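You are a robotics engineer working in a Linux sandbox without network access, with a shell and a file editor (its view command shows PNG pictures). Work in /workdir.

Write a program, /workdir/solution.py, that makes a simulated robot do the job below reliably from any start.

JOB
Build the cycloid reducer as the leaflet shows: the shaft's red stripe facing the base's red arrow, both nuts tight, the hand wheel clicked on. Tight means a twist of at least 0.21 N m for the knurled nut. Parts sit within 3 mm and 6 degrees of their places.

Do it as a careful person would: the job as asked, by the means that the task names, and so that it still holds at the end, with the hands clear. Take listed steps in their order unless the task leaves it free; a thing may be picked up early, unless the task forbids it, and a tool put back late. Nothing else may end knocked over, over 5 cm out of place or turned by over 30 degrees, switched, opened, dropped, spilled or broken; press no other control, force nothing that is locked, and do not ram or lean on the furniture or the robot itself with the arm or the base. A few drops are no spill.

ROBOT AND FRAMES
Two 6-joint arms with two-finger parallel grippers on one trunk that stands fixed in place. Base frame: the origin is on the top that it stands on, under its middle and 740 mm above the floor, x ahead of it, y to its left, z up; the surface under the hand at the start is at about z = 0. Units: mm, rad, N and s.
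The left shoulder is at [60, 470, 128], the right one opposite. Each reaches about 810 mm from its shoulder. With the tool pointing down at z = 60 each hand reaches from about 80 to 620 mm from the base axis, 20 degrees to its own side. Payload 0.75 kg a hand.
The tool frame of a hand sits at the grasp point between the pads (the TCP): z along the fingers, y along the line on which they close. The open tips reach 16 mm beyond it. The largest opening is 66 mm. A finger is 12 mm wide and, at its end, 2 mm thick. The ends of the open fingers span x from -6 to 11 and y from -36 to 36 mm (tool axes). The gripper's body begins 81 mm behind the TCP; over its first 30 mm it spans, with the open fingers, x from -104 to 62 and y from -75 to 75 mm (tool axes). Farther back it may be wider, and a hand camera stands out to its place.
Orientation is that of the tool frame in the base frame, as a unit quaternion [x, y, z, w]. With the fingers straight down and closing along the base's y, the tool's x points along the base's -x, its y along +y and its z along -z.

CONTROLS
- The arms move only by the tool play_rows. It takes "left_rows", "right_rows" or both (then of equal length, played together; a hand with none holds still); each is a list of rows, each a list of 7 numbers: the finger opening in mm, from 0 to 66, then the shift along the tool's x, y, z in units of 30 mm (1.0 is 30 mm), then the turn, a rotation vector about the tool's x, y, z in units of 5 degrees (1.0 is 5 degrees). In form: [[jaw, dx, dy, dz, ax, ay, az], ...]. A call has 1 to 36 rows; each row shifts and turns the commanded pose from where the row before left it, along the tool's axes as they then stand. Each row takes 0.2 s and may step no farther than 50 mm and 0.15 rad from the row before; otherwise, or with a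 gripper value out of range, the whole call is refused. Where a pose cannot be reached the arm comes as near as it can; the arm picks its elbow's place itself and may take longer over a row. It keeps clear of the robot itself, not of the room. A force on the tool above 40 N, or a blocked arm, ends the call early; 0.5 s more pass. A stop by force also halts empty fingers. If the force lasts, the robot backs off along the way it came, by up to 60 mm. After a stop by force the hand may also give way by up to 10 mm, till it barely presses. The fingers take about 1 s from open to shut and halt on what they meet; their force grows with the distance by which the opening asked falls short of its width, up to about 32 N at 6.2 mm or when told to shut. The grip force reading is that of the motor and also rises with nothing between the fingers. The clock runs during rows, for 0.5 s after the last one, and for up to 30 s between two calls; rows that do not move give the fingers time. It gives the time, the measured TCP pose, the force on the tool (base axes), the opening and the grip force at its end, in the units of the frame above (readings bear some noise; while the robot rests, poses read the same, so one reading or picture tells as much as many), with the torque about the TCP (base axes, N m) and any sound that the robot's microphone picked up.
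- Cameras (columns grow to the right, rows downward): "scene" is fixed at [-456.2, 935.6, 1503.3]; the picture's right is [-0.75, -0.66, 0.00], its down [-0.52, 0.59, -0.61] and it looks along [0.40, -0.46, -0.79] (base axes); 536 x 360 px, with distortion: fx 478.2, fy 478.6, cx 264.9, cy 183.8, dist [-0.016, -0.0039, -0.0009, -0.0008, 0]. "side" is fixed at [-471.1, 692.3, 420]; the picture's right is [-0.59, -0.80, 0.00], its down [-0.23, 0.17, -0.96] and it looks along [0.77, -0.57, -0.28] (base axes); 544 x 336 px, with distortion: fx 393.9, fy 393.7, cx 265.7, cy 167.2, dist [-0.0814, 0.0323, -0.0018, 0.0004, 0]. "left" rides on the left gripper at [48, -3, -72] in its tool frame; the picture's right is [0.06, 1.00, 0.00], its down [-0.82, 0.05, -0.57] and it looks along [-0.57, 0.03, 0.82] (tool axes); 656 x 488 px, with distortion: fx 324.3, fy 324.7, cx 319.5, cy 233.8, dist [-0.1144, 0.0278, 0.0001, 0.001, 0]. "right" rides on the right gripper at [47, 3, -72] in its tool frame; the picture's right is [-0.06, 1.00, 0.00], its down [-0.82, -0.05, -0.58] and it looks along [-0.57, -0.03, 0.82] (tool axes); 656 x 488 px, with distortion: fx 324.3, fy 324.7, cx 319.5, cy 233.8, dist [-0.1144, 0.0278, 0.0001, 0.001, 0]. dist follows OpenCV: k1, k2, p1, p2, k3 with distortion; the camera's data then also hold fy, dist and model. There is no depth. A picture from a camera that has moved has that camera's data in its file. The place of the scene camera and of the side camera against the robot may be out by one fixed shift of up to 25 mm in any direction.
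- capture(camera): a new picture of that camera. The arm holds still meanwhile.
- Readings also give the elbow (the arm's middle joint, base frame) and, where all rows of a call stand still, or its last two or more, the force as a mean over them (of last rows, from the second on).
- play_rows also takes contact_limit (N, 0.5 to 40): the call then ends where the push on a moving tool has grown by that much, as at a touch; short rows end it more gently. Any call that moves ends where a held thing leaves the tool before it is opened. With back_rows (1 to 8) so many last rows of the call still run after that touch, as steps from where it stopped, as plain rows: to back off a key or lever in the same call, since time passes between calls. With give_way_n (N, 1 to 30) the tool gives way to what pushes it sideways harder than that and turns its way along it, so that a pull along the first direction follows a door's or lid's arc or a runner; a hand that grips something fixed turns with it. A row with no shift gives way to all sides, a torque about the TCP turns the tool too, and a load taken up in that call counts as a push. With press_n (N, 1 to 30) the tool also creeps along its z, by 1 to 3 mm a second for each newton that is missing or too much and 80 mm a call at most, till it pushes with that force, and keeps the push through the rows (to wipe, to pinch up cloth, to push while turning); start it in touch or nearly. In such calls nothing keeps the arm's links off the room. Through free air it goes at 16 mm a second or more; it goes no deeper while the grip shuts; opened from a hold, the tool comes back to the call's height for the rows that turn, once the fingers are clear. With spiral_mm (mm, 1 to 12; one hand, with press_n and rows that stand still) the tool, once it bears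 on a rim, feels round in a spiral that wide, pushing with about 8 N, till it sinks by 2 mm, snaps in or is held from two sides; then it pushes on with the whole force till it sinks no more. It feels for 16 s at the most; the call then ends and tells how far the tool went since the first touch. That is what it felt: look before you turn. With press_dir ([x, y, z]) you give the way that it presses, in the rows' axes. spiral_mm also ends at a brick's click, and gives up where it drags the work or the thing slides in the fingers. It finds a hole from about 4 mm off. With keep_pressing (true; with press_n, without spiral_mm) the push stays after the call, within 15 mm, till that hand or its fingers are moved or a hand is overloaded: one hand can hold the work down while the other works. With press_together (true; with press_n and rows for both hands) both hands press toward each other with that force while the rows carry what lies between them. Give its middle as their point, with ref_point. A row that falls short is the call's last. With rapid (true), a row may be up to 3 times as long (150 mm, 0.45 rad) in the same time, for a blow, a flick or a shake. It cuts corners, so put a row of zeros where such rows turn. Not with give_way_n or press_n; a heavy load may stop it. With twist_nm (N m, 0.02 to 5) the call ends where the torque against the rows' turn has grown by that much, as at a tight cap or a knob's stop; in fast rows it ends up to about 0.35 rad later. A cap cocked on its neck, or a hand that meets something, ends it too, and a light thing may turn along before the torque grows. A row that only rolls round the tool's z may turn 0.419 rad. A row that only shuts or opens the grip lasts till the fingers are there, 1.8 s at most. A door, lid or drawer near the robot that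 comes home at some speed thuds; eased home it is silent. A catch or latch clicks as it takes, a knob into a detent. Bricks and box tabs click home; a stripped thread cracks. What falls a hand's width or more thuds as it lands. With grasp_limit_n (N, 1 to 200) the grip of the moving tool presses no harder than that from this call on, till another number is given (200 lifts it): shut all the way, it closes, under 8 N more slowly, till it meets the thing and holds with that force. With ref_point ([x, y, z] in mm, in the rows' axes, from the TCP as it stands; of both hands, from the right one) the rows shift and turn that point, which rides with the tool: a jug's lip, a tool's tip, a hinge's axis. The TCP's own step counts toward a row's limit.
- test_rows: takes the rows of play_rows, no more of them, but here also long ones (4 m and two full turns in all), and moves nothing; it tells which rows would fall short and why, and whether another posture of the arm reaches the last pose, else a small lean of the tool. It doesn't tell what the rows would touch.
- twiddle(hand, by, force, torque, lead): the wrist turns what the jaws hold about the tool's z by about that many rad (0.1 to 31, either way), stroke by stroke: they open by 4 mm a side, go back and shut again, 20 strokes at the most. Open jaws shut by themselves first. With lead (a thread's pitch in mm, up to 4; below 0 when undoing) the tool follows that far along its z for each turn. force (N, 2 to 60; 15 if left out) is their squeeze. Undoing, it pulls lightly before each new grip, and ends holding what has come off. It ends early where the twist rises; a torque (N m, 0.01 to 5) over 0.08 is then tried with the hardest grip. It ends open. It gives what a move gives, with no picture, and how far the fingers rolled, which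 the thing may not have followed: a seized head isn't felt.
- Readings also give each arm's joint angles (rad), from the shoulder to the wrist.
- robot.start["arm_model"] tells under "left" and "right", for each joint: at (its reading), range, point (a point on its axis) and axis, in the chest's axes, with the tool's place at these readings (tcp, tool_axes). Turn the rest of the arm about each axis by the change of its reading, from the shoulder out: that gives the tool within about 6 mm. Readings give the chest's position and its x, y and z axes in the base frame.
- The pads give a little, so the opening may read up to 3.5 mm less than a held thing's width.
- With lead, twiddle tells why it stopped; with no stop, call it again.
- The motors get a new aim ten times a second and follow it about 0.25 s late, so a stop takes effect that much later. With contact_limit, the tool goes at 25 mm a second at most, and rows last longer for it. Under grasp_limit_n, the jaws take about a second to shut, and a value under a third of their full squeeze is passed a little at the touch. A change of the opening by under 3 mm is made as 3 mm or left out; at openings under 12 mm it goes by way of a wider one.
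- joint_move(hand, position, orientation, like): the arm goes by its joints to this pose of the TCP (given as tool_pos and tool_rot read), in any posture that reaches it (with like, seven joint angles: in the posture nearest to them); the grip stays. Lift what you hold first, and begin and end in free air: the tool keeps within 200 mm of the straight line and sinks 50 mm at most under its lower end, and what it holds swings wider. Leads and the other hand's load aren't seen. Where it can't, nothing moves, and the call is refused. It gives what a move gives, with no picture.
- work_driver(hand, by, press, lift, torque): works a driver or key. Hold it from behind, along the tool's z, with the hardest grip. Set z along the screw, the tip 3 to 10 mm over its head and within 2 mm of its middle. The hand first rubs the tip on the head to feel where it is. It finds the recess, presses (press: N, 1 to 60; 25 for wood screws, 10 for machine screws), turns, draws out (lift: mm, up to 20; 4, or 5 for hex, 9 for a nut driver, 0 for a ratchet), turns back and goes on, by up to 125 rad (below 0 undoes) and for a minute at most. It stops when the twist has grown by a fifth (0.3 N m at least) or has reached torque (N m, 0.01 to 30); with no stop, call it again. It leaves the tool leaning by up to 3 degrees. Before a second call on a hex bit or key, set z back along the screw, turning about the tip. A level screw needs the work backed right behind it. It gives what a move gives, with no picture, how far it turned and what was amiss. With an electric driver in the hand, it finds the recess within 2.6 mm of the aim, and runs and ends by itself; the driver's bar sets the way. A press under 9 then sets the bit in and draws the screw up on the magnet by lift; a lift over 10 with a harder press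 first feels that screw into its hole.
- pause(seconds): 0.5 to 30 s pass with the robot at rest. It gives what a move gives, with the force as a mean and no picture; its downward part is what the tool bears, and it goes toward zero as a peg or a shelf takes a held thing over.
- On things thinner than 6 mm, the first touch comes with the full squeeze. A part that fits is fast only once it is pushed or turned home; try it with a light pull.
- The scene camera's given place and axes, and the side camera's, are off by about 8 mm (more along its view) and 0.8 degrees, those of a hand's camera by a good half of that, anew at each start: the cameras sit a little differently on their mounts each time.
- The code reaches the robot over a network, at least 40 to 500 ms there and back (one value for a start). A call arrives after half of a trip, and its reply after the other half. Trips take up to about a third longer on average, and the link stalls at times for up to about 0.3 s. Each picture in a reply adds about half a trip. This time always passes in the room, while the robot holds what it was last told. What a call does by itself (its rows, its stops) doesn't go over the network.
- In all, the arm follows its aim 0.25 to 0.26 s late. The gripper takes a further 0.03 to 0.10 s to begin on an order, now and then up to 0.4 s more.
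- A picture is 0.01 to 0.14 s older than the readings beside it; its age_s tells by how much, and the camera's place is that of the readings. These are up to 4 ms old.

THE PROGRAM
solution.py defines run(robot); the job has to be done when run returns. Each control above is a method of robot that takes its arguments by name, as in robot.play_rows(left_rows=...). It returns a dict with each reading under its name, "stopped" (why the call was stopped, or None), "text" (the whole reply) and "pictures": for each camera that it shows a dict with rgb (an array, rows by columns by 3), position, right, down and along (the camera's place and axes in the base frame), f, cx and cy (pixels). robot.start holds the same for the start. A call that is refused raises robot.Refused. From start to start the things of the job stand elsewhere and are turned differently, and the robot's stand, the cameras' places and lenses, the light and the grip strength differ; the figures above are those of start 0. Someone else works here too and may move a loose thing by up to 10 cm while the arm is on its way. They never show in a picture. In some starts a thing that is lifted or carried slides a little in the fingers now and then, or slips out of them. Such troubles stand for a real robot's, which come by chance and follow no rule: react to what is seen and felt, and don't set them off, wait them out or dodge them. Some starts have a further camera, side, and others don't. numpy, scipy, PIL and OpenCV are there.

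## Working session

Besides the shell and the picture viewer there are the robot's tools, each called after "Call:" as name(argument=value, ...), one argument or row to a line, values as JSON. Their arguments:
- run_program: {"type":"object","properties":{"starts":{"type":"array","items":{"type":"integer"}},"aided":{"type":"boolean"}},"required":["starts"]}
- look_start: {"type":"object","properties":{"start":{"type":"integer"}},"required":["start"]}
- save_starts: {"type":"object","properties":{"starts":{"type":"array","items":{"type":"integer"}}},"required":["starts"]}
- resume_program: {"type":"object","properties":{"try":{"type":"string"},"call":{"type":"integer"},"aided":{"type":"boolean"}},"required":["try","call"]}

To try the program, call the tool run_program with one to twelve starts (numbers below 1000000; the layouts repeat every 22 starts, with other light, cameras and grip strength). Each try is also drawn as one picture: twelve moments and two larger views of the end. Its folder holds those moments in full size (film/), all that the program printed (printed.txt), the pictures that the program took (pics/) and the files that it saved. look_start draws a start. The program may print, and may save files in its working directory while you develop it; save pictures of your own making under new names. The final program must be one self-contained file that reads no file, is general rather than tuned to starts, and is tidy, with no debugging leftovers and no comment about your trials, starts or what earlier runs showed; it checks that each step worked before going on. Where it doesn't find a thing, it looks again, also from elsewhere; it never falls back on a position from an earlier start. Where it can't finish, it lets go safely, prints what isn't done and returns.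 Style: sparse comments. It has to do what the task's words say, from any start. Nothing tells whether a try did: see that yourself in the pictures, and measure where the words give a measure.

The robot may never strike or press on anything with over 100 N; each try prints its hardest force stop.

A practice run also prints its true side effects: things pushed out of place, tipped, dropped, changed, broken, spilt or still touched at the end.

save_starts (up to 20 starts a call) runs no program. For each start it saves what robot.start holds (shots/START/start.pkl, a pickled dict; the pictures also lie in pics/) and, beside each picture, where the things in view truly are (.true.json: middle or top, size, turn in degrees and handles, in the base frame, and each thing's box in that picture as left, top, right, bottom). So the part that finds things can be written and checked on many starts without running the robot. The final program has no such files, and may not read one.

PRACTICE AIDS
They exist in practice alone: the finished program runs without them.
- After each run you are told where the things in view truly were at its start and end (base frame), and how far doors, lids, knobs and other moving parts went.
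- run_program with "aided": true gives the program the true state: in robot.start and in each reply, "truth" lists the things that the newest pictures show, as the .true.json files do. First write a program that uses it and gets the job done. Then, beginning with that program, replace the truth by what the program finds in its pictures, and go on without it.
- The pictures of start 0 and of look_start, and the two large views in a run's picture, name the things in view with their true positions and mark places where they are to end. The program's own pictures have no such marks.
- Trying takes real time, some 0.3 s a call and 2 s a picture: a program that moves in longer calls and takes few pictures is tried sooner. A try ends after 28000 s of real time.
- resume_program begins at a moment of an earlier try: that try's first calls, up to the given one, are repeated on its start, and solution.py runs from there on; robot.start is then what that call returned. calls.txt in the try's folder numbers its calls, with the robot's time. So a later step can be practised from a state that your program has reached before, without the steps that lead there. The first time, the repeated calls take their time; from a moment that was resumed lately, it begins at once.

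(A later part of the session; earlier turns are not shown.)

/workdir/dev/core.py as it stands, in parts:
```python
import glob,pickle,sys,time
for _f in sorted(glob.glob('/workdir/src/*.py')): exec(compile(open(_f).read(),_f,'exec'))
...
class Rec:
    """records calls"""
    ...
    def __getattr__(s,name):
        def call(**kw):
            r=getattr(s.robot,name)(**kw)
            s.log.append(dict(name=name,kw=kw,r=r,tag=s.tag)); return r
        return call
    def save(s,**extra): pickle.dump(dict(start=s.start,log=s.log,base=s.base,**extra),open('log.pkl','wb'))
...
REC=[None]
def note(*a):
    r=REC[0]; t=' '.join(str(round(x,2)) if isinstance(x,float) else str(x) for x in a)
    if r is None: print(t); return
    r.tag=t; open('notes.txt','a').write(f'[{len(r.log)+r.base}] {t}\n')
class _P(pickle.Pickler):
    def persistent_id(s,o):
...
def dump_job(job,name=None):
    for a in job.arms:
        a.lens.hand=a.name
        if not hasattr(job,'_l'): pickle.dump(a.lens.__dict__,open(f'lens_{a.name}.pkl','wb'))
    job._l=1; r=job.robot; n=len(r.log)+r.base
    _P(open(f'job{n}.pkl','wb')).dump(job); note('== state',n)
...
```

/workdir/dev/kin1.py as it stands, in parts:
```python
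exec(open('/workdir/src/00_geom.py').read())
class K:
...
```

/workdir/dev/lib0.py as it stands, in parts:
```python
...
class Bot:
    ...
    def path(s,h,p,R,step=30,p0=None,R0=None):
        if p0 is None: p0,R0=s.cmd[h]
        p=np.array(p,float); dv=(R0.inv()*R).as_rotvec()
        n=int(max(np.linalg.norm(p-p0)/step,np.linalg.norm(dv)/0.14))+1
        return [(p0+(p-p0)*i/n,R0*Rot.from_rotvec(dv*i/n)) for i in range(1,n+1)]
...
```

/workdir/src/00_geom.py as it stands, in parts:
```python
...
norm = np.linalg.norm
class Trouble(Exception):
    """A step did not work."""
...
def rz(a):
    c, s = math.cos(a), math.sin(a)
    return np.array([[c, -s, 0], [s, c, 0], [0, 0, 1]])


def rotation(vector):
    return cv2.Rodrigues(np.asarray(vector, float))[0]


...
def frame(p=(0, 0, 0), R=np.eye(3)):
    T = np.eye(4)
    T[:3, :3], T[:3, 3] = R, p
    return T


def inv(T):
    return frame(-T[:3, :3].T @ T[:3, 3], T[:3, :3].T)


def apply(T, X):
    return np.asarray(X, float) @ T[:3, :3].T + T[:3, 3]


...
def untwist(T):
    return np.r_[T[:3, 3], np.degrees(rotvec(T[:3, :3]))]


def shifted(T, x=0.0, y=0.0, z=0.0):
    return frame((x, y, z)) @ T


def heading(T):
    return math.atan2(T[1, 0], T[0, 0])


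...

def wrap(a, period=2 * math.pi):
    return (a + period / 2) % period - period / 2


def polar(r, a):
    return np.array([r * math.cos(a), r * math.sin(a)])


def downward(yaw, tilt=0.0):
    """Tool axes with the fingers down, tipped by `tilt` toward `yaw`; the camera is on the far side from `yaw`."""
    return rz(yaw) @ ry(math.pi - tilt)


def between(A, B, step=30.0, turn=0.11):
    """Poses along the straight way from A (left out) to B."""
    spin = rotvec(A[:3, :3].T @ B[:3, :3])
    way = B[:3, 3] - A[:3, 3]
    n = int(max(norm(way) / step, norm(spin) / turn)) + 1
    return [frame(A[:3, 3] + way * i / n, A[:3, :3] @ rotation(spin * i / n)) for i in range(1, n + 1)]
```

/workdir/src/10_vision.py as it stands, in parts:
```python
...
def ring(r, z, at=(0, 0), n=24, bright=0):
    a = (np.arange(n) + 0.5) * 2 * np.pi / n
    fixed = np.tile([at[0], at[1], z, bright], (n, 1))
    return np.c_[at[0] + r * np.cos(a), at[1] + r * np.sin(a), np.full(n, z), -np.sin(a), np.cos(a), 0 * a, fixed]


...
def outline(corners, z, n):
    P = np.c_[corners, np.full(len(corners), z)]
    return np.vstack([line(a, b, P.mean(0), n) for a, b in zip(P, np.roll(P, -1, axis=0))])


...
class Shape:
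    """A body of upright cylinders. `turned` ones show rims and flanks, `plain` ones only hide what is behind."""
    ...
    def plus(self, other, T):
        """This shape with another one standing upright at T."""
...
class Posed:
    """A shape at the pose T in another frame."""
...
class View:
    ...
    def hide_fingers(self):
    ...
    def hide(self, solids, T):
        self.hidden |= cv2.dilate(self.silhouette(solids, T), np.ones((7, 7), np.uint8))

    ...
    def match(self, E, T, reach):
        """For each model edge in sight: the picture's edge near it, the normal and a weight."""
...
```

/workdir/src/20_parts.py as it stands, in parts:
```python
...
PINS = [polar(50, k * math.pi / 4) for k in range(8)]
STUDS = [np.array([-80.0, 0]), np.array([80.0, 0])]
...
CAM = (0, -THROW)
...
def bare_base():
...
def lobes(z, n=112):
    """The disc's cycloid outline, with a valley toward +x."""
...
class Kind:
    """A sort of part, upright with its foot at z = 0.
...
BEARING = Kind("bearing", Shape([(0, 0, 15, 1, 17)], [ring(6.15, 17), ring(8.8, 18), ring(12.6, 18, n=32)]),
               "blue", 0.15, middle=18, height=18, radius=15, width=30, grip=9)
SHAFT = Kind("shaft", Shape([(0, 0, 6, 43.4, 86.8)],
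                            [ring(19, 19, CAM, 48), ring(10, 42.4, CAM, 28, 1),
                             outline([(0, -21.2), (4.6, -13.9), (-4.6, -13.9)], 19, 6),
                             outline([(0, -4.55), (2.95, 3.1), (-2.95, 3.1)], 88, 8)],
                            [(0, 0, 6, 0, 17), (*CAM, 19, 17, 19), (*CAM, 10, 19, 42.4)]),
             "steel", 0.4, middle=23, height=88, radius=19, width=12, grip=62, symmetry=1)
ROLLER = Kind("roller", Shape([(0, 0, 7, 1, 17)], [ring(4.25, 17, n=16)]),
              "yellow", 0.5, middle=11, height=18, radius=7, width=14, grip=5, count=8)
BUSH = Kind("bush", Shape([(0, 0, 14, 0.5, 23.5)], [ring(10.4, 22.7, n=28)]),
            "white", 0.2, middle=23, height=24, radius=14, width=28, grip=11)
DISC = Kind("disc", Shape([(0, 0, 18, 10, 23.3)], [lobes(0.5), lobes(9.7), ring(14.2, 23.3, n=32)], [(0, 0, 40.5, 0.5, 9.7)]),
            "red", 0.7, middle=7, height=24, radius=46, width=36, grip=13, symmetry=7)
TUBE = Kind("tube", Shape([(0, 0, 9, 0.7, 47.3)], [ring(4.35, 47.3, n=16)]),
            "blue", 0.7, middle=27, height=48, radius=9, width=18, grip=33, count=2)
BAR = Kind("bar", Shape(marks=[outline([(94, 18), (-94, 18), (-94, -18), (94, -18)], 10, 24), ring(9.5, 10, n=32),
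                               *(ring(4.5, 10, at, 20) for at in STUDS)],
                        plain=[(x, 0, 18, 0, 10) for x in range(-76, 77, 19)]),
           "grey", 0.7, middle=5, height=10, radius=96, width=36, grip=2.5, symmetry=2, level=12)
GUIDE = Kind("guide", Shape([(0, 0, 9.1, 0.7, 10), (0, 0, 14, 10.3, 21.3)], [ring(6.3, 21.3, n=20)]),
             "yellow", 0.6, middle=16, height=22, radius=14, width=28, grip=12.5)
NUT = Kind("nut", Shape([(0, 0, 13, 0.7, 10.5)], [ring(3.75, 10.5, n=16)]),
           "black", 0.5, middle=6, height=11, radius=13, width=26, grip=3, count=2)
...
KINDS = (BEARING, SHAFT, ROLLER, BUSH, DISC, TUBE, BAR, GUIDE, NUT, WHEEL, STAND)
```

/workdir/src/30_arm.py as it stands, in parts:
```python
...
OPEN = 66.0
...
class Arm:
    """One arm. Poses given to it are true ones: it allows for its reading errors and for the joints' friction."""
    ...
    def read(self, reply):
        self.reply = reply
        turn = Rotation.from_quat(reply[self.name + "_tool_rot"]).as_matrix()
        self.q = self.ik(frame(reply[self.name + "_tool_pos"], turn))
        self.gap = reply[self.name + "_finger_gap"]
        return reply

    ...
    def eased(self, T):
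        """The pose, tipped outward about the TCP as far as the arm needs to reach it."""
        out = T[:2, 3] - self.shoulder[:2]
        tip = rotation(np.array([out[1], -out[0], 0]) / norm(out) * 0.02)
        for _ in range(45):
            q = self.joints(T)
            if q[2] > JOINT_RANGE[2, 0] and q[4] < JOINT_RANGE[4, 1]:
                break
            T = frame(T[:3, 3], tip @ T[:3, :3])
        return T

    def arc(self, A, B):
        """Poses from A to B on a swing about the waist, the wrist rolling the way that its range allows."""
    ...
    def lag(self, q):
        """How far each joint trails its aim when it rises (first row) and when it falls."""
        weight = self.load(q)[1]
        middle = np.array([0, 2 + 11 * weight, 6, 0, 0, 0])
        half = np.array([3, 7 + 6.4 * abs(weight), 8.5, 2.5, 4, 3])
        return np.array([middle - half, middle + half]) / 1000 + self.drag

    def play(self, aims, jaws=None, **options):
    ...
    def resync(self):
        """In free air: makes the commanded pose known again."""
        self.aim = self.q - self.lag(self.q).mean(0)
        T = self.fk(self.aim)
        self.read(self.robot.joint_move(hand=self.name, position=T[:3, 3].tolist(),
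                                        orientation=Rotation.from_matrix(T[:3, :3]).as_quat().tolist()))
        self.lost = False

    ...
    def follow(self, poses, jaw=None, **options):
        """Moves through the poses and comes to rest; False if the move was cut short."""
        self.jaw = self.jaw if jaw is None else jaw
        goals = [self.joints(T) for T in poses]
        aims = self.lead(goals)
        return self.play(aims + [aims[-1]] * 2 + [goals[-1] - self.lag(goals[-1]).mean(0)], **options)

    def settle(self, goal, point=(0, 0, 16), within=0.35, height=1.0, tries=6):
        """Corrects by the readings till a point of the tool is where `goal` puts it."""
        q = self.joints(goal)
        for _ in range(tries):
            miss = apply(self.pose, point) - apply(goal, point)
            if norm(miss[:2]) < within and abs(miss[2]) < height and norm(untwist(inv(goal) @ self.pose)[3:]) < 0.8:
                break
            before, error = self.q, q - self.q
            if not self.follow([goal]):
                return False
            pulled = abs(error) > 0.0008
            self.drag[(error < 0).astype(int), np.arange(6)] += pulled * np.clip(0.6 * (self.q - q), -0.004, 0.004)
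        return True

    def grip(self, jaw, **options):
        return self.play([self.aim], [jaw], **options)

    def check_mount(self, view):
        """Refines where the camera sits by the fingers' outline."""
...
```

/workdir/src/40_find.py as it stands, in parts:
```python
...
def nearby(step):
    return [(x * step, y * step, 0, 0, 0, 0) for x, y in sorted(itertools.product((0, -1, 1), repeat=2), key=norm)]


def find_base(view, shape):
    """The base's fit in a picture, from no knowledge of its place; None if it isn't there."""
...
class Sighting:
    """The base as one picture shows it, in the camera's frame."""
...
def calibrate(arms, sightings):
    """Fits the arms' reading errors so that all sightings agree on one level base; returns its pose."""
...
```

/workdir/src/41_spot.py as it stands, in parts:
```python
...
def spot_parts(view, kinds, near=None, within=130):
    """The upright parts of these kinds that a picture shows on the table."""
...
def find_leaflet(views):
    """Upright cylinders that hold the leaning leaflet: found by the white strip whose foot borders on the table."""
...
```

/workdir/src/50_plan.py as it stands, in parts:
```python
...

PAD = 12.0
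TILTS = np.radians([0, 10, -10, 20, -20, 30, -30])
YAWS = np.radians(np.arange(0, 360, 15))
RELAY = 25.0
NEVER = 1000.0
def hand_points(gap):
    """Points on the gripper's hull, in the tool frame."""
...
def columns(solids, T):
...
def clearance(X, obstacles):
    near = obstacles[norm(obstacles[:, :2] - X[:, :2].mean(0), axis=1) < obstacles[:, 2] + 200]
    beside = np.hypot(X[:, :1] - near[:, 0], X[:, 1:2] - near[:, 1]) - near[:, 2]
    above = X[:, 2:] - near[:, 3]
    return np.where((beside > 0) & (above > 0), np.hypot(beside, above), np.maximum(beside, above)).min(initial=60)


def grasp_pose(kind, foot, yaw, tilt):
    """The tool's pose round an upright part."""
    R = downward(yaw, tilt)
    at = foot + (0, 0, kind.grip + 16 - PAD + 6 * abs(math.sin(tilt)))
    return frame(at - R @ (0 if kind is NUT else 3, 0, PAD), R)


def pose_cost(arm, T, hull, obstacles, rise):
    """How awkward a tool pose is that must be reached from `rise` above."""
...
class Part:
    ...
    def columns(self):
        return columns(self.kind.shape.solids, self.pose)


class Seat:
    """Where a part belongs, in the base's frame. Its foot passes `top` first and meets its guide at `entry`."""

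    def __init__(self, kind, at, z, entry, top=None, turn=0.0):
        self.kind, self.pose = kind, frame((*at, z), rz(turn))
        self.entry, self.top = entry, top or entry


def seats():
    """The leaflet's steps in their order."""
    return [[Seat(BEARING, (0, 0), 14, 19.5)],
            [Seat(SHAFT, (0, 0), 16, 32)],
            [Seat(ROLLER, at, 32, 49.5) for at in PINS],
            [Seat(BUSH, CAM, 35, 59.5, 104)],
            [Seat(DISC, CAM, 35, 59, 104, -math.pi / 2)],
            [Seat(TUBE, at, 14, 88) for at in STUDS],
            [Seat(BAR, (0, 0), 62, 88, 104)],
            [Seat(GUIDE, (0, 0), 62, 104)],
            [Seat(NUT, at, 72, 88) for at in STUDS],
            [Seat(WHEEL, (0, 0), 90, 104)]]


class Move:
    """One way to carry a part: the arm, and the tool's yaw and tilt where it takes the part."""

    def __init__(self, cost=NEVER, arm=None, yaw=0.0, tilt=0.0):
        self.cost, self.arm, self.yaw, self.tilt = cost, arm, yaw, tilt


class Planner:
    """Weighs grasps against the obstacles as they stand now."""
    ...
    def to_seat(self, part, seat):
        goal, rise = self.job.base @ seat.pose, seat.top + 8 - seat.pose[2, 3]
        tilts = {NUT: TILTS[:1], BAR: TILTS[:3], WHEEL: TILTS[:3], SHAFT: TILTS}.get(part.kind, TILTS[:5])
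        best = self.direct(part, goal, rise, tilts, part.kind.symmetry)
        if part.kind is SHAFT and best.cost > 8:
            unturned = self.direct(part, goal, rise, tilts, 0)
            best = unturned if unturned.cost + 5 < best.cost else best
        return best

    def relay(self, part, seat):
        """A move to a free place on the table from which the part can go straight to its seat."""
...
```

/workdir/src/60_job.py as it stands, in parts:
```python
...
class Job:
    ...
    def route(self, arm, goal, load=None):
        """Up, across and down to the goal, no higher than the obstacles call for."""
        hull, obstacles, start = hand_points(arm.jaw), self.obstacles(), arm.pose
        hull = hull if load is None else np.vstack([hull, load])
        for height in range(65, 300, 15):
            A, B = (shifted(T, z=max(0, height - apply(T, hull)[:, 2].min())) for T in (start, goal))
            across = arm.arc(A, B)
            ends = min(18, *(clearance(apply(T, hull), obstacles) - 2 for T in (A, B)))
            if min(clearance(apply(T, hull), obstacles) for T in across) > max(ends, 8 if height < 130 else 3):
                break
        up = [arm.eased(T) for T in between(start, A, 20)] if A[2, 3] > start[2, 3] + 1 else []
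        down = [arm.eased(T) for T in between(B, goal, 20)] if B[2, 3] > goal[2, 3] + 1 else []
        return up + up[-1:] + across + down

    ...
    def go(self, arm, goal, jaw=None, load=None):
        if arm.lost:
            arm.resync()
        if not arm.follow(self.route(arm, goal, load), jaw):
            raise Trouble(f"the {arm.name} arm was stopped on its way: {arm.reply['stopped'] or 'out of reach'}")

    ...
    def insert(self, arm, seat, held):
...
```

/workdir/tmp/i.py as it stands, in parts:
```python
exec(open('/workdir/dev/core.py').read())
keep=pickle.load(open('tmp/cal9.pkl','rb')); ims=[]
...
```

View /workdir/tmp/m.png

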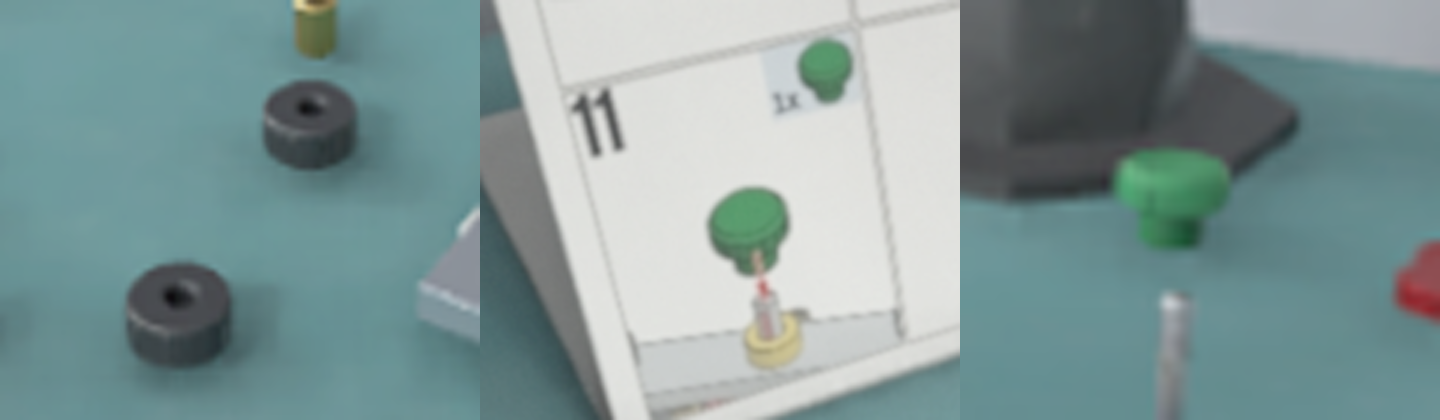

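```bash
cd /workdir; python3 - <<'E'
def sub(path,a,b,count=1):
    s=open(path).read(); assert a in s,(path,a); open(path,'w').write(s.replace(a,b,count))
P='src/20_parts.py'
s=open(P).read(); i=s.index('DISC = Kind'); j=s.index('TUBE = Kind')
s=s[:i]+'''DISC = Kind("disc", Shape([(0, 0, 19.6, 9.6, 23)], [lobes(9.5), ring(13.6, 24, n=32)], [(0, 0, 40.5, 0.5, 9.5)]),
            "red", 0.7, middle=7, height=24, radius=46, width=39, grip=13, symmetry=7)
'''+s[j:]
i=s.index('NUT = Kind'); j=s.index('KINDS = ')
s=s[:i]+'''NUT = Kind("nut", Shape([(0, 0, 13.8, 5, 15.7)], [ring(3.95, 16.2, n=16)]),
           "black", 0.5, middle=12, height=17, radius=14, width=28, grip=6, count=2)
WHEEL = Kind("wheel", Shape([(0, 0, 10.6, 0.5, 16), (0, 0, 19, 16, 25)], [ring(16.7, 28.5, n=36)]),
             "green", 0.6, middle=22, height=29, radius=19, width=38, grip=15)
STAND = Kind("stand", Shape(marks=[outline([(30.2, 18.3), (-30.2, 18.3), (-30.2, -18.3), (30.2, -18.3)], 21, 14), ring(6, 21)],
                            plain=[(x, y, 11, 0, 21) for x in (-20, 0, 20) for y in (-8, 8)]),
             "white", 0.6, middle=19, height=22, radius=36, symmetry=2)
'''+s[j:]
s=s.replace('''SHAFT = Kind("shaft"''','''POINTER = outline([(0, -4.55), (2.95, 3.1), (-2.95, 3.1)], 88, 10)
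SHAFT_END = Shape(marks=[POINTER, ring(6, 86.8, n=20)], plain=[(0, 0, 6, 70, 86.8)])
SHAFT = Kind("shaft"''').replace('''19, 6),
                             outline([(0, -4.55), (2.95, 3.1), (-2.95, 3.1)], 88, 8)],''','''19, 6), POINTER],''')
open(P,'w').write(s)
L='src/50_plan.py'
s=open(L).read(); i=s.index('class Seat'); j=s.index('\n\nclass Move')
s=s[:i]+'''class Seat:
    """Where a part belongs, in the base's frame. Coming down, its foot passes `top` and may catch at each of `gates`."""

    def __init__(self, kind, at, z, gates, top=None, turn=0.0):
        self.kind, self.pose, self.z = kind, frame((*at, z), rz(turn)), z
        self.gates, self.top = gates, top or gates[0]


def seats():
    """The leaflet's steps in their order."""
    return [[Seat(BEARING, (0, 0), 14, [19.5])],
            [Seat(SHAFT, (0, 0), 16, [32])],
            [Seat(ROLLER, at, 32, [49.5]) for at in PINS],
            [Seat(BUSH, CAM, 35, [59.5], SHAFT_TOP)],
            [Seat(DISC, CAM, 35, [59, 50], SHAFT_TOP, -math.pi / 2)],
            [Seat(TUBE, at, 14, [88]) for at in STUDS],
            [Seat(BAR, (0, 0), 62, [88], SHAFT_TOP)],
            [Seat(GUIDE, (0, 0), 62, [SHAFT_TOP, 72])],
            [Seat(NUT, at, 72, [88]) for at in STUDS],
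            [Seat(WHEEL, (0, 0), 90, [SHAFT_TOP])]]
'''+s[j:]
s=s.replace("PAD = 12.0\n","PAD = 12.0\nSHAFT_TOP = 104.0\n").replace("seat.top + 8 - seat.pose[2, 3]","seat.top + 8 - seat.z")
open(L,'w').write(s)
A='src/30_arm.py'
sub(A,"def settle(self, goal, point=(0, 0, 16), within=0.35, height=1.0, tries=6):","def settle(self, goal, point=(0, 0, 16), within=0.45, height=1.5, turn=1.0, tries=6):")
sub(A,"""            if norm(miss[:2]) < within and abs(miss[2]) < height and norm(untwist(inv(goal) @ self.pose)[3:]) < 0.8:
                break
            before, error = self.q, q - self.q
""","""            if norm(miss[:2]) < within and abs(miss[2]) < height and norm(untwist(inv(goal) @ self.pose)[3:]) < turn:
                break
            error = q - self.q
""")
sub(A,'''        """Moves through the poses and comes to rest; False if the move was cut short."""
''','''        """Moves through the poses and comes to rest; False if the move was cut short."""
        if self.lost:
            self.resync()
''')
sub(A,'"""In free air: makes the commanded pose known again."""','"""Makes the commanded pose known again."""')
sub(A,'''    def grip(self, jaw, **options):
        return self.play([self.aim], [jaw], **options)
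''','''    def glide(self, goal, step=8.0, jaw=None):
        return self.follow([self.eased(T) for T in between(self.pose, goal, step)], jaw)

    def grip(self, jaw, **options):
        return self.play([self.aim], [jaw], **options)

    def release(self, jaw, rise):
        """Stops pushing, opens and rises."""
        if self.lost:
            self.resync()
        slack = self.q - self.lag(self.q).mean(0)
        self.play([slack] * 3, [self.jaw, self.jaw, jaw])
        return self.glide(shifted(self.pose, z=rise), 10)
''')
sub('src/00_geom.py','''def wrap(''','''def levelled(T, z=0.0):
    return frame((T[0, 3], T[1, 3], z), rz(heading(T)))


def bearing_of(v):
    return math.atan2(v[1], v[0])


def tipped(v, angle):
    """The rotation that swings a downward axis toward the level direction v."""
    return rotation(np.array([v[1], -v[0], 0]) * angle / max(math.hypot(v[0], v[1]), 1e-9))


def wrap(''')
sub('src/00_geom.py','def bearing_of(','def azimuth(')
sub(A,'''        out = T[:2, 3] - self.shoulder[:2]
        tip = rotation(np.array([out[1], -out[0], 0]) / norm(out) * 0.02)
''','''        tip = tipped(T[:3, 3] - self.shoulder, 0.02)
''')
E
cat > src/60_cell.py <<'E'

# ---------------------------------------------------------------- the workplace

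# Where the left hand looks over the table from: x, y, yaw and tilt. The right hand's are mirrored.
SURVEY = [(270, 130, -90, -25), (170, 260, -100, -20), (370, 280, -80, -25), (300, 500, -90, -25), (300, 430, 60, -25)]
POLE = [(0, 0, 46, 50), (0, 0, 36, 95), (-12, 0, 24, 140), (-35, 0, 24, 400), (-70, 0, 24, 600)]
ARM_FOOT = [(102, 12), (96, 128), (86, 190), (62, 400)]
PLATE_COLUMNS = [(x, y, 14, 0, 13) for x in range(-88, 89, 16) for y in range(-66, 55, 15)] + [(0, 0, 21, 0, 19)]


class Cell:
    """The arms, what stands on the table, and the ways between."""

    def __init__(self, robot):
        self.robot = robot
        self.arms = [Arm(robot, "left"), Arm(robot, "right")]
        self.base, self.shape, self.sightings = None, bare_base(), []
        self.loose, self.built = [], []
        self.fixed = np.array(POLE + [(*arm.shoulder[:2], *column) for arm in self.arms for column in ARM_FOOT], float)

    def obstacles(self, without=None):
        rows = [self.fixed, *(part.columns() for part in self.loose if part is not without)]
        if self.base is not None:
            rows.append(columns(np.vstack([self.shape.solids, PLATE_COLUMNS]), self.base))
        return np.vstack(rows)

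    @staticmethod
    def outward(arm, T):
        """A step that takes a pose away from the arm's own foot or from the pole, where either is near."""
        for middle, near in ((arm.shoulder[:2], 260), (np.zeros(2), 190)):
            way = T[:2, 3] - middle
            if norm(way) < near:
                return way / norm(way) * (near - norm(way))
        return np.zeros(2)

    def route(self, arm, goal, load=None):
        """Up, across and down to the goal, no higher than the obstacles call for."""
        hull, obstacles, start = hand_points(arm.jaw), self.obstacles(), arm.pose
        hull = hull if load is None else np.vstack([hull, load])

        def room(poses):
            return min(clearance(apply(T, hull), obstacles) for T in poses)

        best = (-math.inf,)
        for height, wide in sorted(itertools.product(range(65, 270, 15), (0, 1)), key=lambda c: c[0] + 50 * c[1]):
            A, B = (shifted(T, z=max(0, height - apply(T, hull)[:, 2].min())) for T in (start, goal))
            A2, B2 = (shifted(T, *wide * self.outward(arm, T)) for T in (A, B))
            across = arm.arc(A2, B2)
            if wide:
                across = [arm.eased(T) for T in between(A, A2)] + across + [arm.eased(T) for T in between(B2, B)]
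            spare = room(across) - max(min(18, room([A, B]) - 2), 8 if height < 110 else 1)
            if spare > best[0] + 1 or spare > 0:
                best = (spare, A, across, B)
            if spare > 0:
                break
        _, A, across, B = best
        up = [arm.eased(T) for T in between(start, A, 20)] if A[2, 3] > start[2, 3] + 1 else []
        down = [arm.eased(T) for T in between(B, goal, 20)] if B[2, 3] > goal[2, 3] + 1 else []
        return up + up[-1:] + across + down

    def go(self, arm, goal, jaw=None, load=None):
        if not arm.follow(self.route(arm, goal, load), jaw):
            note("STOP", arm.reply["text"])
            raise Trouble(f"the {arm.name} arm was stopped on its way: {arm.reply['stopped'] or 'out of reach'}")

    def park(self, arm):
        if arm.pose[1, 3] * arm.side < 480 or arm.pose[2, 3] < 200:
            self.go(arm, frame((*(arm.shoulder[:2] + polar(250, 0.3 * arm.side)), 240), downward(0.3 * arm.side)), OPEN)

    def travel(self, arm, goal, jaw=None, load=None):
        self.park(self.arms[1 - self.arms.index(arm)])
        self.go(arm, arm.eased(goal), jaw, load)

    def look(self, arm):
        view = arm.look()
        if arm.gap > 60 and len(arm.mount_fits) < 7:
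            arm.check_mount(view)
        return view.hide_fingers()

    def nearer_arm(self, at):
        return min(self.arms, key=lambda arm: norm(at - arm.shoulder[:2]))

    def look_at(self, arm, at, height=250, roll=0.0, jaw=OPEN, load=None):
        """A picture of a place on the table from above."""
        way = at - arm.shoulder[:2]
        waist = arm.side * np.clip(arm.side * azimuth(way), -1.25, 0.6)
        stand = arm.shoulder[:2] + polar(np.clip(norm(way), 250, 430), waist)
        stand[0] = min(stand[0], 400)
        R = tipped(at - stand, math.atan2(norm(at - stand), height + 80)) @ downward(waist + roll, -0.3)
        self.travel(arm, frame((*stand, height), R), jaw, load)
        return self.look(arm)

    def survey(self):
        views = []
        for arm in self.arms:
            for x, y, yaw, tilt in SURVEY:
                self.travel(arm, frame((x, y * arm.side, 280), downward(*np.radians([yaw * arm.side, tilt]))), OPEN)
                views.append(self.look(arm))
                self.note_base(views[-1])
            if self.sightings:
                views += [self.view_base(arm, 0, 70), self.view_base(arm, 1.2 * arm.side, 40)]
        for at in itertools.product((260, 400, 120), (0, 180, -180)):
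            if self.base is None and self.note_base(self.look_at(self.nearer_arm(at), np.array(at), 280)):
                views += [self.view_base(arm, roll * arm.side, 60) for arm in self.arms for roll in (0, 1.2)]
        if self.base is None:
            raise Trouble("the base was not found")
        self.fixed = np.vstack([self.fixed, find_leaflet(views)[:, [0, 1, 2, 4]]])
        self.take_stock([spot for view in views for spot in spot_parts(view, KINDS)])

    def note_base(self, view):
        fit = find_base(view, self.shape)
        if fit:
            self.sightings.append(Sighting(view, fit))
            self.base = calibrate(self.arms, self.sightings)
        return fit

    def view_base(self, arm, roll, back):
        yaw = azimuth(self.base[:2, 3] - arm.shoulder[:2]) + roll
        self.travel(arm, frame((*(self.base[:2, 3] - polar(back, yaw)), 170), downward(yaw)), OPEN)
        view = self.look(arm)
        fit = view.search(self.shape, self.base, (8, 8, 8, 2, 2, 2), nearby(5), 0.7)
        if fit.score > 0.6:
            self.sightings.append(Sighting(view, view.fit(self.shape, fit.pose, (9, 9, 9, 3, 3, 3), (3, 2, 2))))
            self.base = calibrate(self.arms, self.sightings)
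        return view

    def find_base_again(self, arm, load=None):
        for roll in (0, 1.2, -1.2):
            fit = find_base(self.look_at(arm, self.base[:2, 3], 250, roll, None, load), self.shape)
            if fit:
                note("base again", untwist(inv(self.base) @ fit.pose), fit.score)
                self.base = levelled(fit.pose)
                return
        raise Trouble("the base is not where it was")

    def lacking(self, kind):
        return kind.count - sum(thing.kind is kind for thing in self.loose + self.built)

    def take_stock(self, spots):
        for spot in sorted(spots, key=lambda s: -s.merit):
            at, taken = spot.pose[:2, 3], self.obstacles()
            taken = taken[taken[:, 3] > spot.kind.level + 0.5]
            free = (norm(taken[:, :2] - at, axis=1) > taken[:, 2] + 5).all()
            if free and -130 < at[0] < 640 and abs(at[1]) < 720 and self.lacking(spot.kind):
                self.loose.append(Part(spot.kind, spot.pose, spot.merit))
                note("found", spot.kind.name, at, spot.merit)

    def search(self, kind, places):
        """Looks at one place after another till a missing part of this kind is found."""
        before = self.lacking(kind)
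        for i, at in enumerate(places):
            self.take_stock(spot_parts(self.look_at(self.nearer_arm(at), at, roll=(0, 1.3, -1.3)[i % 3]), [kind]))
            if self.lacking(kind) < before:
                return True
        return False
E
git mv 2>/dev/null; rm src/60_job.py
cat > src/70_hold.py <<'E'

# ---------------------------------------------------------------- a part in the hand

class Hold:
    """A part between the fingers. `held` is its pose in the tool's frame, `base` the base's as this hand last saw it."""

    def __init__(self, cell, arm, kind, held):
        self.cell, self.arm, self.kind, self.held = cell, arm, kind, held
        self.base, self.seated, self.width = cell.base, None, arm.gap

    @property
    def pose(self):
        return self.arm.pose @ self.held

    @property
    def load(self):
        return apply(self.held, np.vstack([ring(r, z0, (x, y), 12)[:, :3] for x, y, r, z0, z1 in self.kind.shape.solids]))

    def gone(self):
        return self.arm.gap < self.width - 5

    def best_turn(self, goal, rise, symmetry):
        """Of the equal turns of a goal, the one that suits the arm best, and its cost."""
        turns = 2 * math.pi / symmetry * np.arange(symmetry) if symmetry else YAWS
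        hull, obstacles = hand_points(self.kind.width + 6), self.cell.obstacles()
        costs = [pose_cost(self.arm, goal @ frame(R=rz(a)) @ inv(self.held), hull, obstacles, rise) for a in turns]
        return turns[np.argmin(costs)], min(costs)

    def sight_part(self, view):
        """Finds the part in the fingers, also where it has slid or swung."""
        kind, axis = self.kind, self.held[:3, 2]
        across = np.cross((0, 1, 0), axis) / norm(np.cross((0, 1, 0), axis))
        pads = frame(apply(self.held, (0, 0, kind.grip + 4)), np.c_[across, np.cross(axis, across), axis])
        shape = Posed(kind.shape, inv(pads) @ self.held)
        spin = {SHAFT: 5, DISC: 4, BAR: 0.8}.get(kind, 0)
        fit = view.search(shape, view.tool @ pads, (1.5, 0.6, 1.5, 0.8, 3, spin), nearby(1.5)[:5], 0.75, (8, 5, 3, 2, 2))
        if fit.score < 0.65:
            slides = sorted(itertools.product(range(-8, 21, 4), range(-18, 19, 6)), key=lambda s: abs(s[0]) + abs(s[1]))
            slid = view.search(shape, view.tool @ pads, (4, 0.6, 10, 0.8, 12, spin),
                               [(0, 0, z, 0, swing, 0) for z, swing in slides], 0.8, (8, 5, 3, 2, 2))
            fit = slid if slid.score > fit.score + 0.12 else fit
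        note("  held", fit.x, round(fit.score, 2), fit.count)
        if fit.score > 0.35:
            self.held = inv(view.tool) @ fit.pose @ shape.T
        view.hide(kind.shape.solids, view.tool @ self.held)

    def sight(self):
        """From one picture: the part's pose in the fingers and the base's. False if the base isn't there."""
        if self.gone():
            raise Trouble(f"the {self.kind.name} slipped out of the fingers")
        view = self.cell.look(self.arm)
        self.sight_part(view)
        fit = view.search(self.cell.shape, self.base, (3, 3, 2, 1, 1, 1), nearby(4), 0.55, (8, 5, 3, 2, 2))
        note("  base", fit.x, round(fit.score, 2), fit.count)
        if fit.score > 0.35:
            self.base = fit.pose
        note("  foot", self.foot(), self.arm.reply[self.arm.name + "_force"])
        return fit.score > 0.35

    def tool(self, z, aside=(0, 0), turn=0.0):
        """The tool's pose that has the part's foot at this height over its seat."""
        at = frame((*(self.seated[:2, 3] + aside), z), self.seated[:3, :3] @ rz(turn))
        return self.base @ at @ inv(self.held)

    def foot(self):
        return (inv(self.base) @ self.pose)[:3, 3] - (*self.seated[:2, 3], 0)

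    def settle(self, z, aside=(0, 0), within=0.4):
        self.arm.settle(self.tool(z, aside), self.held[:3, 3], within, 1.5, 0.35 if self.kind in (DISC, BAR) else 1, 7)

    def line_up(self, seat):
        """Brings the part to just over its first gate."""
        arm, cell = self.arm, self.cell
        for _ in range(3):
            self.base, rise = cell.base, seat.top + 8 - seat.z
            turn, cost = self.best_turn(self.base @ seat.pose, rise, self.kind.symmetry)
            if cost >= NEVER and self.kind is SHAFT:
                turn, cost = self.best_turn(self.base @ seat.pose, rise, 0)
            if cost >= NEVER:
                raise Trouble(f"the {self.kind.name} can't be put in as it is held")
            self.seated = seat.pose @ frame(R=rz(turn))
            on_axis = -seat.pose[:2, 3] * (seat.top > seat.gates[0])
            cell.travel(arm, self.tool(seat.top + 14, on_axis), load=self.load)
            if self.sight():
                break
            cell.find_base_again(arm, self.load)
        else:
            raise Trouble("the base can't be seen from over its seat")
        if norm(untwist(inv(cell.base) @ self.base)[[0, 1, 5]]) > 3:
            cell.base = levelled(self.base)
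        if seat.top > seat.gates[0]:
            arm.glide(self.tool(seat.top + 5, on_axis))
            self.settle(seat.top + 5, on_axis, 1.2)
            arm.glide(self.tool(seat.gates[0] + 9, on_axis))
            self.sight()
        arm.glide(self.tool(seat.gates[0] + 3), 5)
        self.settle(seat.gates[0] + 3)
        note("  lined up", self.foot(), "cost", round(cost, 1))

    def feel(self, gate, radius):
        """Bears lightly on a rim and circles outward on it."""
        rock = math.radians(radius) if self.kind in (DISC, BAR) else 0
        self.arm.follow([self.tool(gate - 3, polar(radius * t, 15 * t), rock * t * math.sin(9 * t)) for t in np.linspace(0, 1, 28)])

    def lower(self, gate, floor):
        """Takes the part down through a gate; True once the picture shows it past."""
        for radius in (0, 0, 2, 3.5):
            if radius:
                self.feel(gate, radius)
            self.arm.glide(self.tool(max(gate - 7, floor - 3)), 3)
            self.sight()
            if self.foot()[2] < gate - 3.2:
                return True
            note("  BLOCKED at", gate)
            self.arm.glide(self.tool(gate + 5))
            self.sight()
            self.settle(gate + 2.5)
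        return False

    def put_in(self, seat):
        for gate in seat.gates:
            if not self.lower(gate, seat.z):
                raise Trouble(f"the {self.kind.name} won't go in")
        for push in (2.5, 6):
            if self.foot()[2] > seat.z + 1.2:
                self.arm.glide(self.tool(seat.z - push), 4)
                self.sight()
        if self.foot()[2] > seat.z + 3.5:
            raise Trouble(f"the {self.kind.name} sticks above its seat")
        self.release()

    def release(self, by=7):
        self.arm.release(min(OPEN, self.kind.width + by), self.kind.height - self.kind.grip + 10)

    def screw_on(self, seat):
        arm = self.arm
        start = arm.q[5]
        arm.follow([self.tool(seat.gates[0] + 3, turn=a) for a in np.linspace(0, start + 2.6, 2 + int((start + 2.6) / 0.13))])
        self.seated = self.seated @ frame(R=rz(start + 2.6))
        self.sight()
        self.settle(seat.gates[0] + 3)
        arm.glide(self.tool(seat.gates[0] - 4), 3)
        self.sight()
        arm.follow([self.tool(seat.gates[0] - 4.5, turn=-a) for a in np.linspace(0, 5.2, 41)])
        note("  first turn", arm.reply["text"])
        self.sight()
        for _ in range(7):
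            reply = arm.read(arm.robot.twiddle(hand=arm.name, by=25, lead=1.25, torque=0.3))
            arm.aim, arm.lost, arm.jaw = arm.q - arm.lag(arm.q).mean(0), True, min(OPEN, arm.gap)
            note("  twiddle", reply["stopped"], reply["text"])
            self.sight()
            if reply["stopped"] or self.foot()[2] < seat.z + 0.5:
                break
        self.release()

    def click_on(self, seat):
        arm = self.arm
        for z in (100, 94, 88, 82, 76, 70):
            done = arm.glide(self.tool(z), 3)
            note("  press", z, done, arm.reply["text"])
            self.sight()
            if "click" in arm.reply["text"] or not done:
                break
        self.release()
E
cat > src/80_job.py <<'E'

# ---------------------------------------------------------------- the job

class Job(Cell):
    def __init__(self, robot):
        super().__init__(robot)
        self.steps, self.hold, self.last_seen = seats(), None, {}

    def close_on(self, arm, goal, kind, over):
        above = shifted(goal, z=over + 6)
        arm.glide(above, 12, min(OPEN, kind.width + 14))
        arm.settle(above, within=2, height=4, turn=2)
        if not arm.glide(goal):
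            raise Trouble(f"the fingers were stopped on their way to the {kind.name}")
        arm.settle(goal, within=0.8, height=1.2)
        arm.grip(0)
        note("  miss", untwist(inv(goal) @ arm.pose), "gap", arm.gap, "force", arm.reply[arm.name + "_grip_force"])
        if not kind.width - 5 < arm.gap < kind.width + 2:
            arm.release(min(OPEN, kind.width + 14), over + 10)
            raise Trouble(f"the {kind.name} was missed")

    def pick(self, part, move):
        arm, kind = move.arm, part.kind
        over = kind.height - kind.grip
        part.failed.append((arm, move.yaw, move.tilt))
        self.travel(arm, shifted(grasp_pose(kind, part.pose[:3, 3], move.yaw, move.tilt), z=over + 30), OPEN)
        view = self.look(arm)
        spots = spot_parts(view, [kind], part.at, 20)
        if not spots:
            self.loose.remove(part)
            self.last_seen[kind] = part.at
            raise Trouble(f"the {kind.name} is not where it was")
        spread = (3, 3, 1.2, 0, 0, 5 if kind.symmetry else 0)
        fit = view.fit(kind.shape, max(spots, key=lambda s: s.merit).pose, spread, (3, 2, 2))
        note("pick", kind.name, arm.name, np.degrees([move.yaw, move.tilt]), "off", fit.pose[:3, 3] - part.pose[:3, 3], "score", fit.score)
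        yaw = move.yaw + (wrap(heading(fit.pose) - heading(part.pose), math.pi) if kind is BAR else 0)
        part.pose = fit.pose
        self.close_on(arm, grasp_pose(kind, part.pose[:3, 3], yaw, move.tilt), kind, over)
        held = inv(arm.pose) @ part.pose
        held[1, 3] = 0
        self.loose.remove(part)
        if kind is BAR and part.pose[2, 3] > 6:
            self.fixed = np.vstack([self.fixed, part.columns() - (0, 0, -6, 6)])
        self.hold = Hold(self, arm, kind, held)

    def free_places(self, radius):
        obstacles = self.obstacles()
        places = np.array(list(itertools.product(range(100, 461, 20), range(-500, 501, 20))), float)
        return places, (norm(places[:, None] - obstacles[:, :2], axis=2) - obstacles[:, 2]).min(1) - radius

    def set_down(self, goal=None):
        """Stands the held part on the table: at the goal, or else on a free place near the hand."""
        hold, arm = self.hold, self.hold.arm
        if goal is None:
            places, room = self.free_places(hold.kind.radius)
            far = norm(places - arm.shoulder[:2], axis=1)
            merit = np.minimum(room, 45) - 0.05 * norm(places - arm.pose[:2, 3], axis=1) - np.maximum(abs(far - 400) - 130, 0)
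            goal = frame((*places[merit.argmax()], 0))
        goal = goal @ frame(R=rz(hold.best_turn(goal, 20, 0)[0]))
        self.travel(arm, shifted(goal @ inv(hold.held), z=14), load=hold.load)
        if hold.gone():
            raise Trouble(f"the {hold.kind.name} slipped out of the fingers")
        hold.sight_part(self.look(arm))
        arm.glide(shifted(goal @ inv(hold.held), z=-2.5), 3)
        note("  set down", hold.pose[:3, 3] - goal[:3, 3])
        self.loose.append(Part(hold.kind, levelled(hold.pose)))
        hold.release(12)
        self.hold = None

    def shaft_error(self, arm):
        """From a picture: the angle by which the stripe is off the arrow, and where the shaft's foot is."""
        view = self.look(arm)
        base = view.search(self.shape, self.base, (3, 3, 2, 1, 1, 1), nearby(4), 0.55, (8, 5, 3, 2, 2))
        seat = base.pose @ self.steps[1][0].pose
        fit = view.search(SHAFT_END, seat, (1.5, 1.5, 1, 0, 0, 30), nearby(1.5), 0.8, (8, 5, 3, 2, 2))
        if fit.score < 0.8:
            fits = [view.fit(SHAFT_END, fit.pose @ frame(R=rz(a)), (1.5, 1.5, 1, 0, 0, 20), (5, 3, 2, 2)) for a in YAWS]
            fit = max(fits, key=lambda f: f.score)
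        error = wrap(heading(fit.pose) - heading(seat))
        note("  shaft", math.degrees(error), fit.x, round(fit.score, 2), fit.count, "base", round(base.score, 2))
        if base.score < 0.35 or fit.score < 0.6 or fit.count < 30:
            return None, None
        return error, fit.pose[:3, 3]

    def view_shaft(self):
        arm = self.nearer_arm(self.base[:2, 3])
        for roll in (0, 1.5, -1.5):
            yaw = azimuth(self.base[:2, 3] - arm.shoulder[:2]) + roll
            self.travel(arm, frame((*self.base[:2, 3], SHAFT_TOP + 42), downward(yaw)), OPEN)
            error, foot = self.shaft_error(arm)
            if error is not None:
                return arm, error, foot
            self.find_base_again(arm)
        raise Trouble("the shaft's pointer can't be seen")

    def true_shaft(self, within):
        """Turns the shaft by its end till the stripe faces the arrow."""
        for _ in range(6):
            arm, error, foot = self.view_shaft()
            if abs(error) < math.radians(within):
                return
            foot, hull, obstacles = foot + (0, 0, 13), hand_points(26), self.obstacles()

            def cost(yaw, tilt, turn):
                return 20 * abs(tilt) + 30 * abs(turn + error) + max(
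                    pose_cost(arm, grasp_pose(SHAFT, foot, yaw + t * turn, tilt), hull, obstacles, 25) for t in (0, 0.25, 0.5, 0.75, 1))

            yaw, tilt, turn = min(itertools.product(YAWS, TILTS[:5], {-error, np.clip(-error, -1, 1)}), key=lambda c: cost(*c))
            if cost(yaw, tilt, turn) >= NEVER:
                raise Trouble("the shaft's end is out of reach")
            self.travel(arm, shifted(grasp_pose(SHAFT, foot, yaw, tilt), z=35), OPEN)
            again = self.shaft_error(arm)[1]
            foot = foot if again is None else again + (0, 0, 13)
            self.close_on(arm, grasp_pose(SHAFT, foot, yaw, tilt), SHAFT, 13)
            about = frame(-foot) @ arm.pose
            poses = [frame(foot, rz(a)) @ about for a in np.linspace(0, turn, 3 + int(abs(turn) / 0.1))[1:]]
            arm.follow(poses)
            arm.settle(poses[-1], within=3, height=3, turn=0.7, tries=2)
            arm.release(24, 25)
        raise Trouble("the shaft's stripe does not stay at the arrow")

    def choose(self, free):
        """The next part, its seat and the move; with a place on the table if it must be set down on its way."""
        planner = Planner(self)
        parts = [part for part in self.loose if part.kind is free[0].kind]
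        moves = [[planner.to_seat(part, seat) for seat in free] for part in parts]
        costs = np.array([[min(move.cost, RELAY) for move in row] for row in moves])
        i, j = min(zip(*linear_sum_assignment(costs)), key=lambda pair: costs[pair])
        part, seat, move = parts[i], free[j], moves[i][j]
        if move.cost > RELAY:
            cost, detour, goal = planner.relay(part, seat)
            note("relay", cost, move.cost, goal is not None and goal[:2, 3])
            if cost + 10 < move.cost:
                return part, seat, detour, goal
        if move.cost >= NEVER:
            raise Trouble(f"there is no way to bring the {part.kind.name} to its place")
        return part, seat, move, None

    def step(self, free):
        """Brings one part to one of the free seats, or at least nearer to it."""
        kind = free[0].kind
        if kind in self.last_seen:
            at = self.last_seen.pop(kind)
            self.search(kind, [at, at, *(at + polar(140, a) for a in (0, 2.1, 4.2))])
        if self.lacking(kind) == len(free):
            if not self.search(kind, [np.array(at, float) for at in itertools.product((360, 110), range(-560, 561, 160))]):
                raise Trouble(f"no {kind.name} was found")
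        if kind is WHEEL:
            self.true_shaft(2.5)
        part, seat, move, stop = self.choose(free)
        self.pick(part, move)
        if stop is not None:
            return self.set_down(stop)
        hold = self.hold
        hold.line_up(seat)
        {NUT: hold.screw_on, WHEEL: hold.click_on}.get(kind, hold.put_in)(seat)
        self.hold = None
        self.built.append(seat)
        self.shape = self.shape.plus(kind.shape, seat.pose)
        if kind in (SHAFT, BUSH):
            self.true_shaft(4)

    def free_hands(self):
        """After a mishap: what is still held goes back on the table."""
        hold = self.hold
        if hold is None:
            return
        if not hold.gone():
            if hold.seated is not None and norm(hold.foot()[:2]) < 15:
                hold.arm.glide(shifted(hold.arm.pose, z=max(0, SHAFT_TOP + 8 - hold.foot()[2])))
            return self.set_down()
        self.last_seen[hold.kind], self.hold = hold.pose[:2, 3], None
        hold.arm.glide(shifted(hold.arm.pose, z=20))

    def build(self):
        self.survey()
        dump_job(self)
        self.assemble()

    def assemble(self):
        for step in self.steps:
            mishaps = 0
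            while any(seat not in self.built for seat in step):
                try:
                    self.free_hands()
                    self.step([seat for seat in step if seat not in self.built])
                except (Trouble, self.robot.Refused) as trouble:
                    note("TROUBLE", trouble)
                    mishaps += 1
                    if mishaps > 3:
                        raise
                dump_job(self)
E
python3 - <<'E'
p='/workdir/dev/core.py'; s=open(p).read()
s=s.replace("            s.log.append(dict(name=name,kw=kw,r=r,tag=s.tag)); return r","            s.log.append(dict(name=name,kw=kw,r=r,tag=s.tag,wall=time.time())); return r")
s=s.replace("    r.tag=t; open(","    t=' | '.join(l for l in t.split('\\n') if not re.match(r'(left|right)_(tool|joint|elbow|grip|finger)|chest',l))\n    r.tag=t; open(").replace("import glob,pickle,sys,time","import glob,pickle,sys,time,re")
s=s.replace("""open('notes.txt','a').write(f'[{len(r.log)+r.base}] {t}\\n')""","""open('notes.txt','a').write(f'[{len(r.log)+r.base}] {t}\\n')""")
open(p,'w').write(s)
E
cat > solution.py <<'E'
import sys; sys.path.insert(0,'/workdir/dev')
from core import *
def run(robot):
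    robot=REC[0]=Rec(robot)
    try:
        job=Job(robot); job.build()
        for arm in job.arms: job.park(arm)
    except Trouble as t: print('TROUBLE',t)
    finally: robot.save()
E
python3 -m pyflakes --version; cat src/*.py > tmp/all.py; python3 -m py_compile tmp/all.py; grep -n "self.job\." src/50_plan.py
```

```text
117:                self.known[without] = self.job.obstacles(without)
139:        for tilt, arm in itertools.product(tilts, arms or self.job.arms):
153:        goal, rise = self.job.base @ seat.pose, seat.top + 8 - seat.z
163:        obstacles = self.job.obstacles(part)
166:        far = np.max([norm(places - arm.shoulder[:2], axis=1) for arm in self.job.arms], axis=0)
python3.13: No module named pyflakes
```

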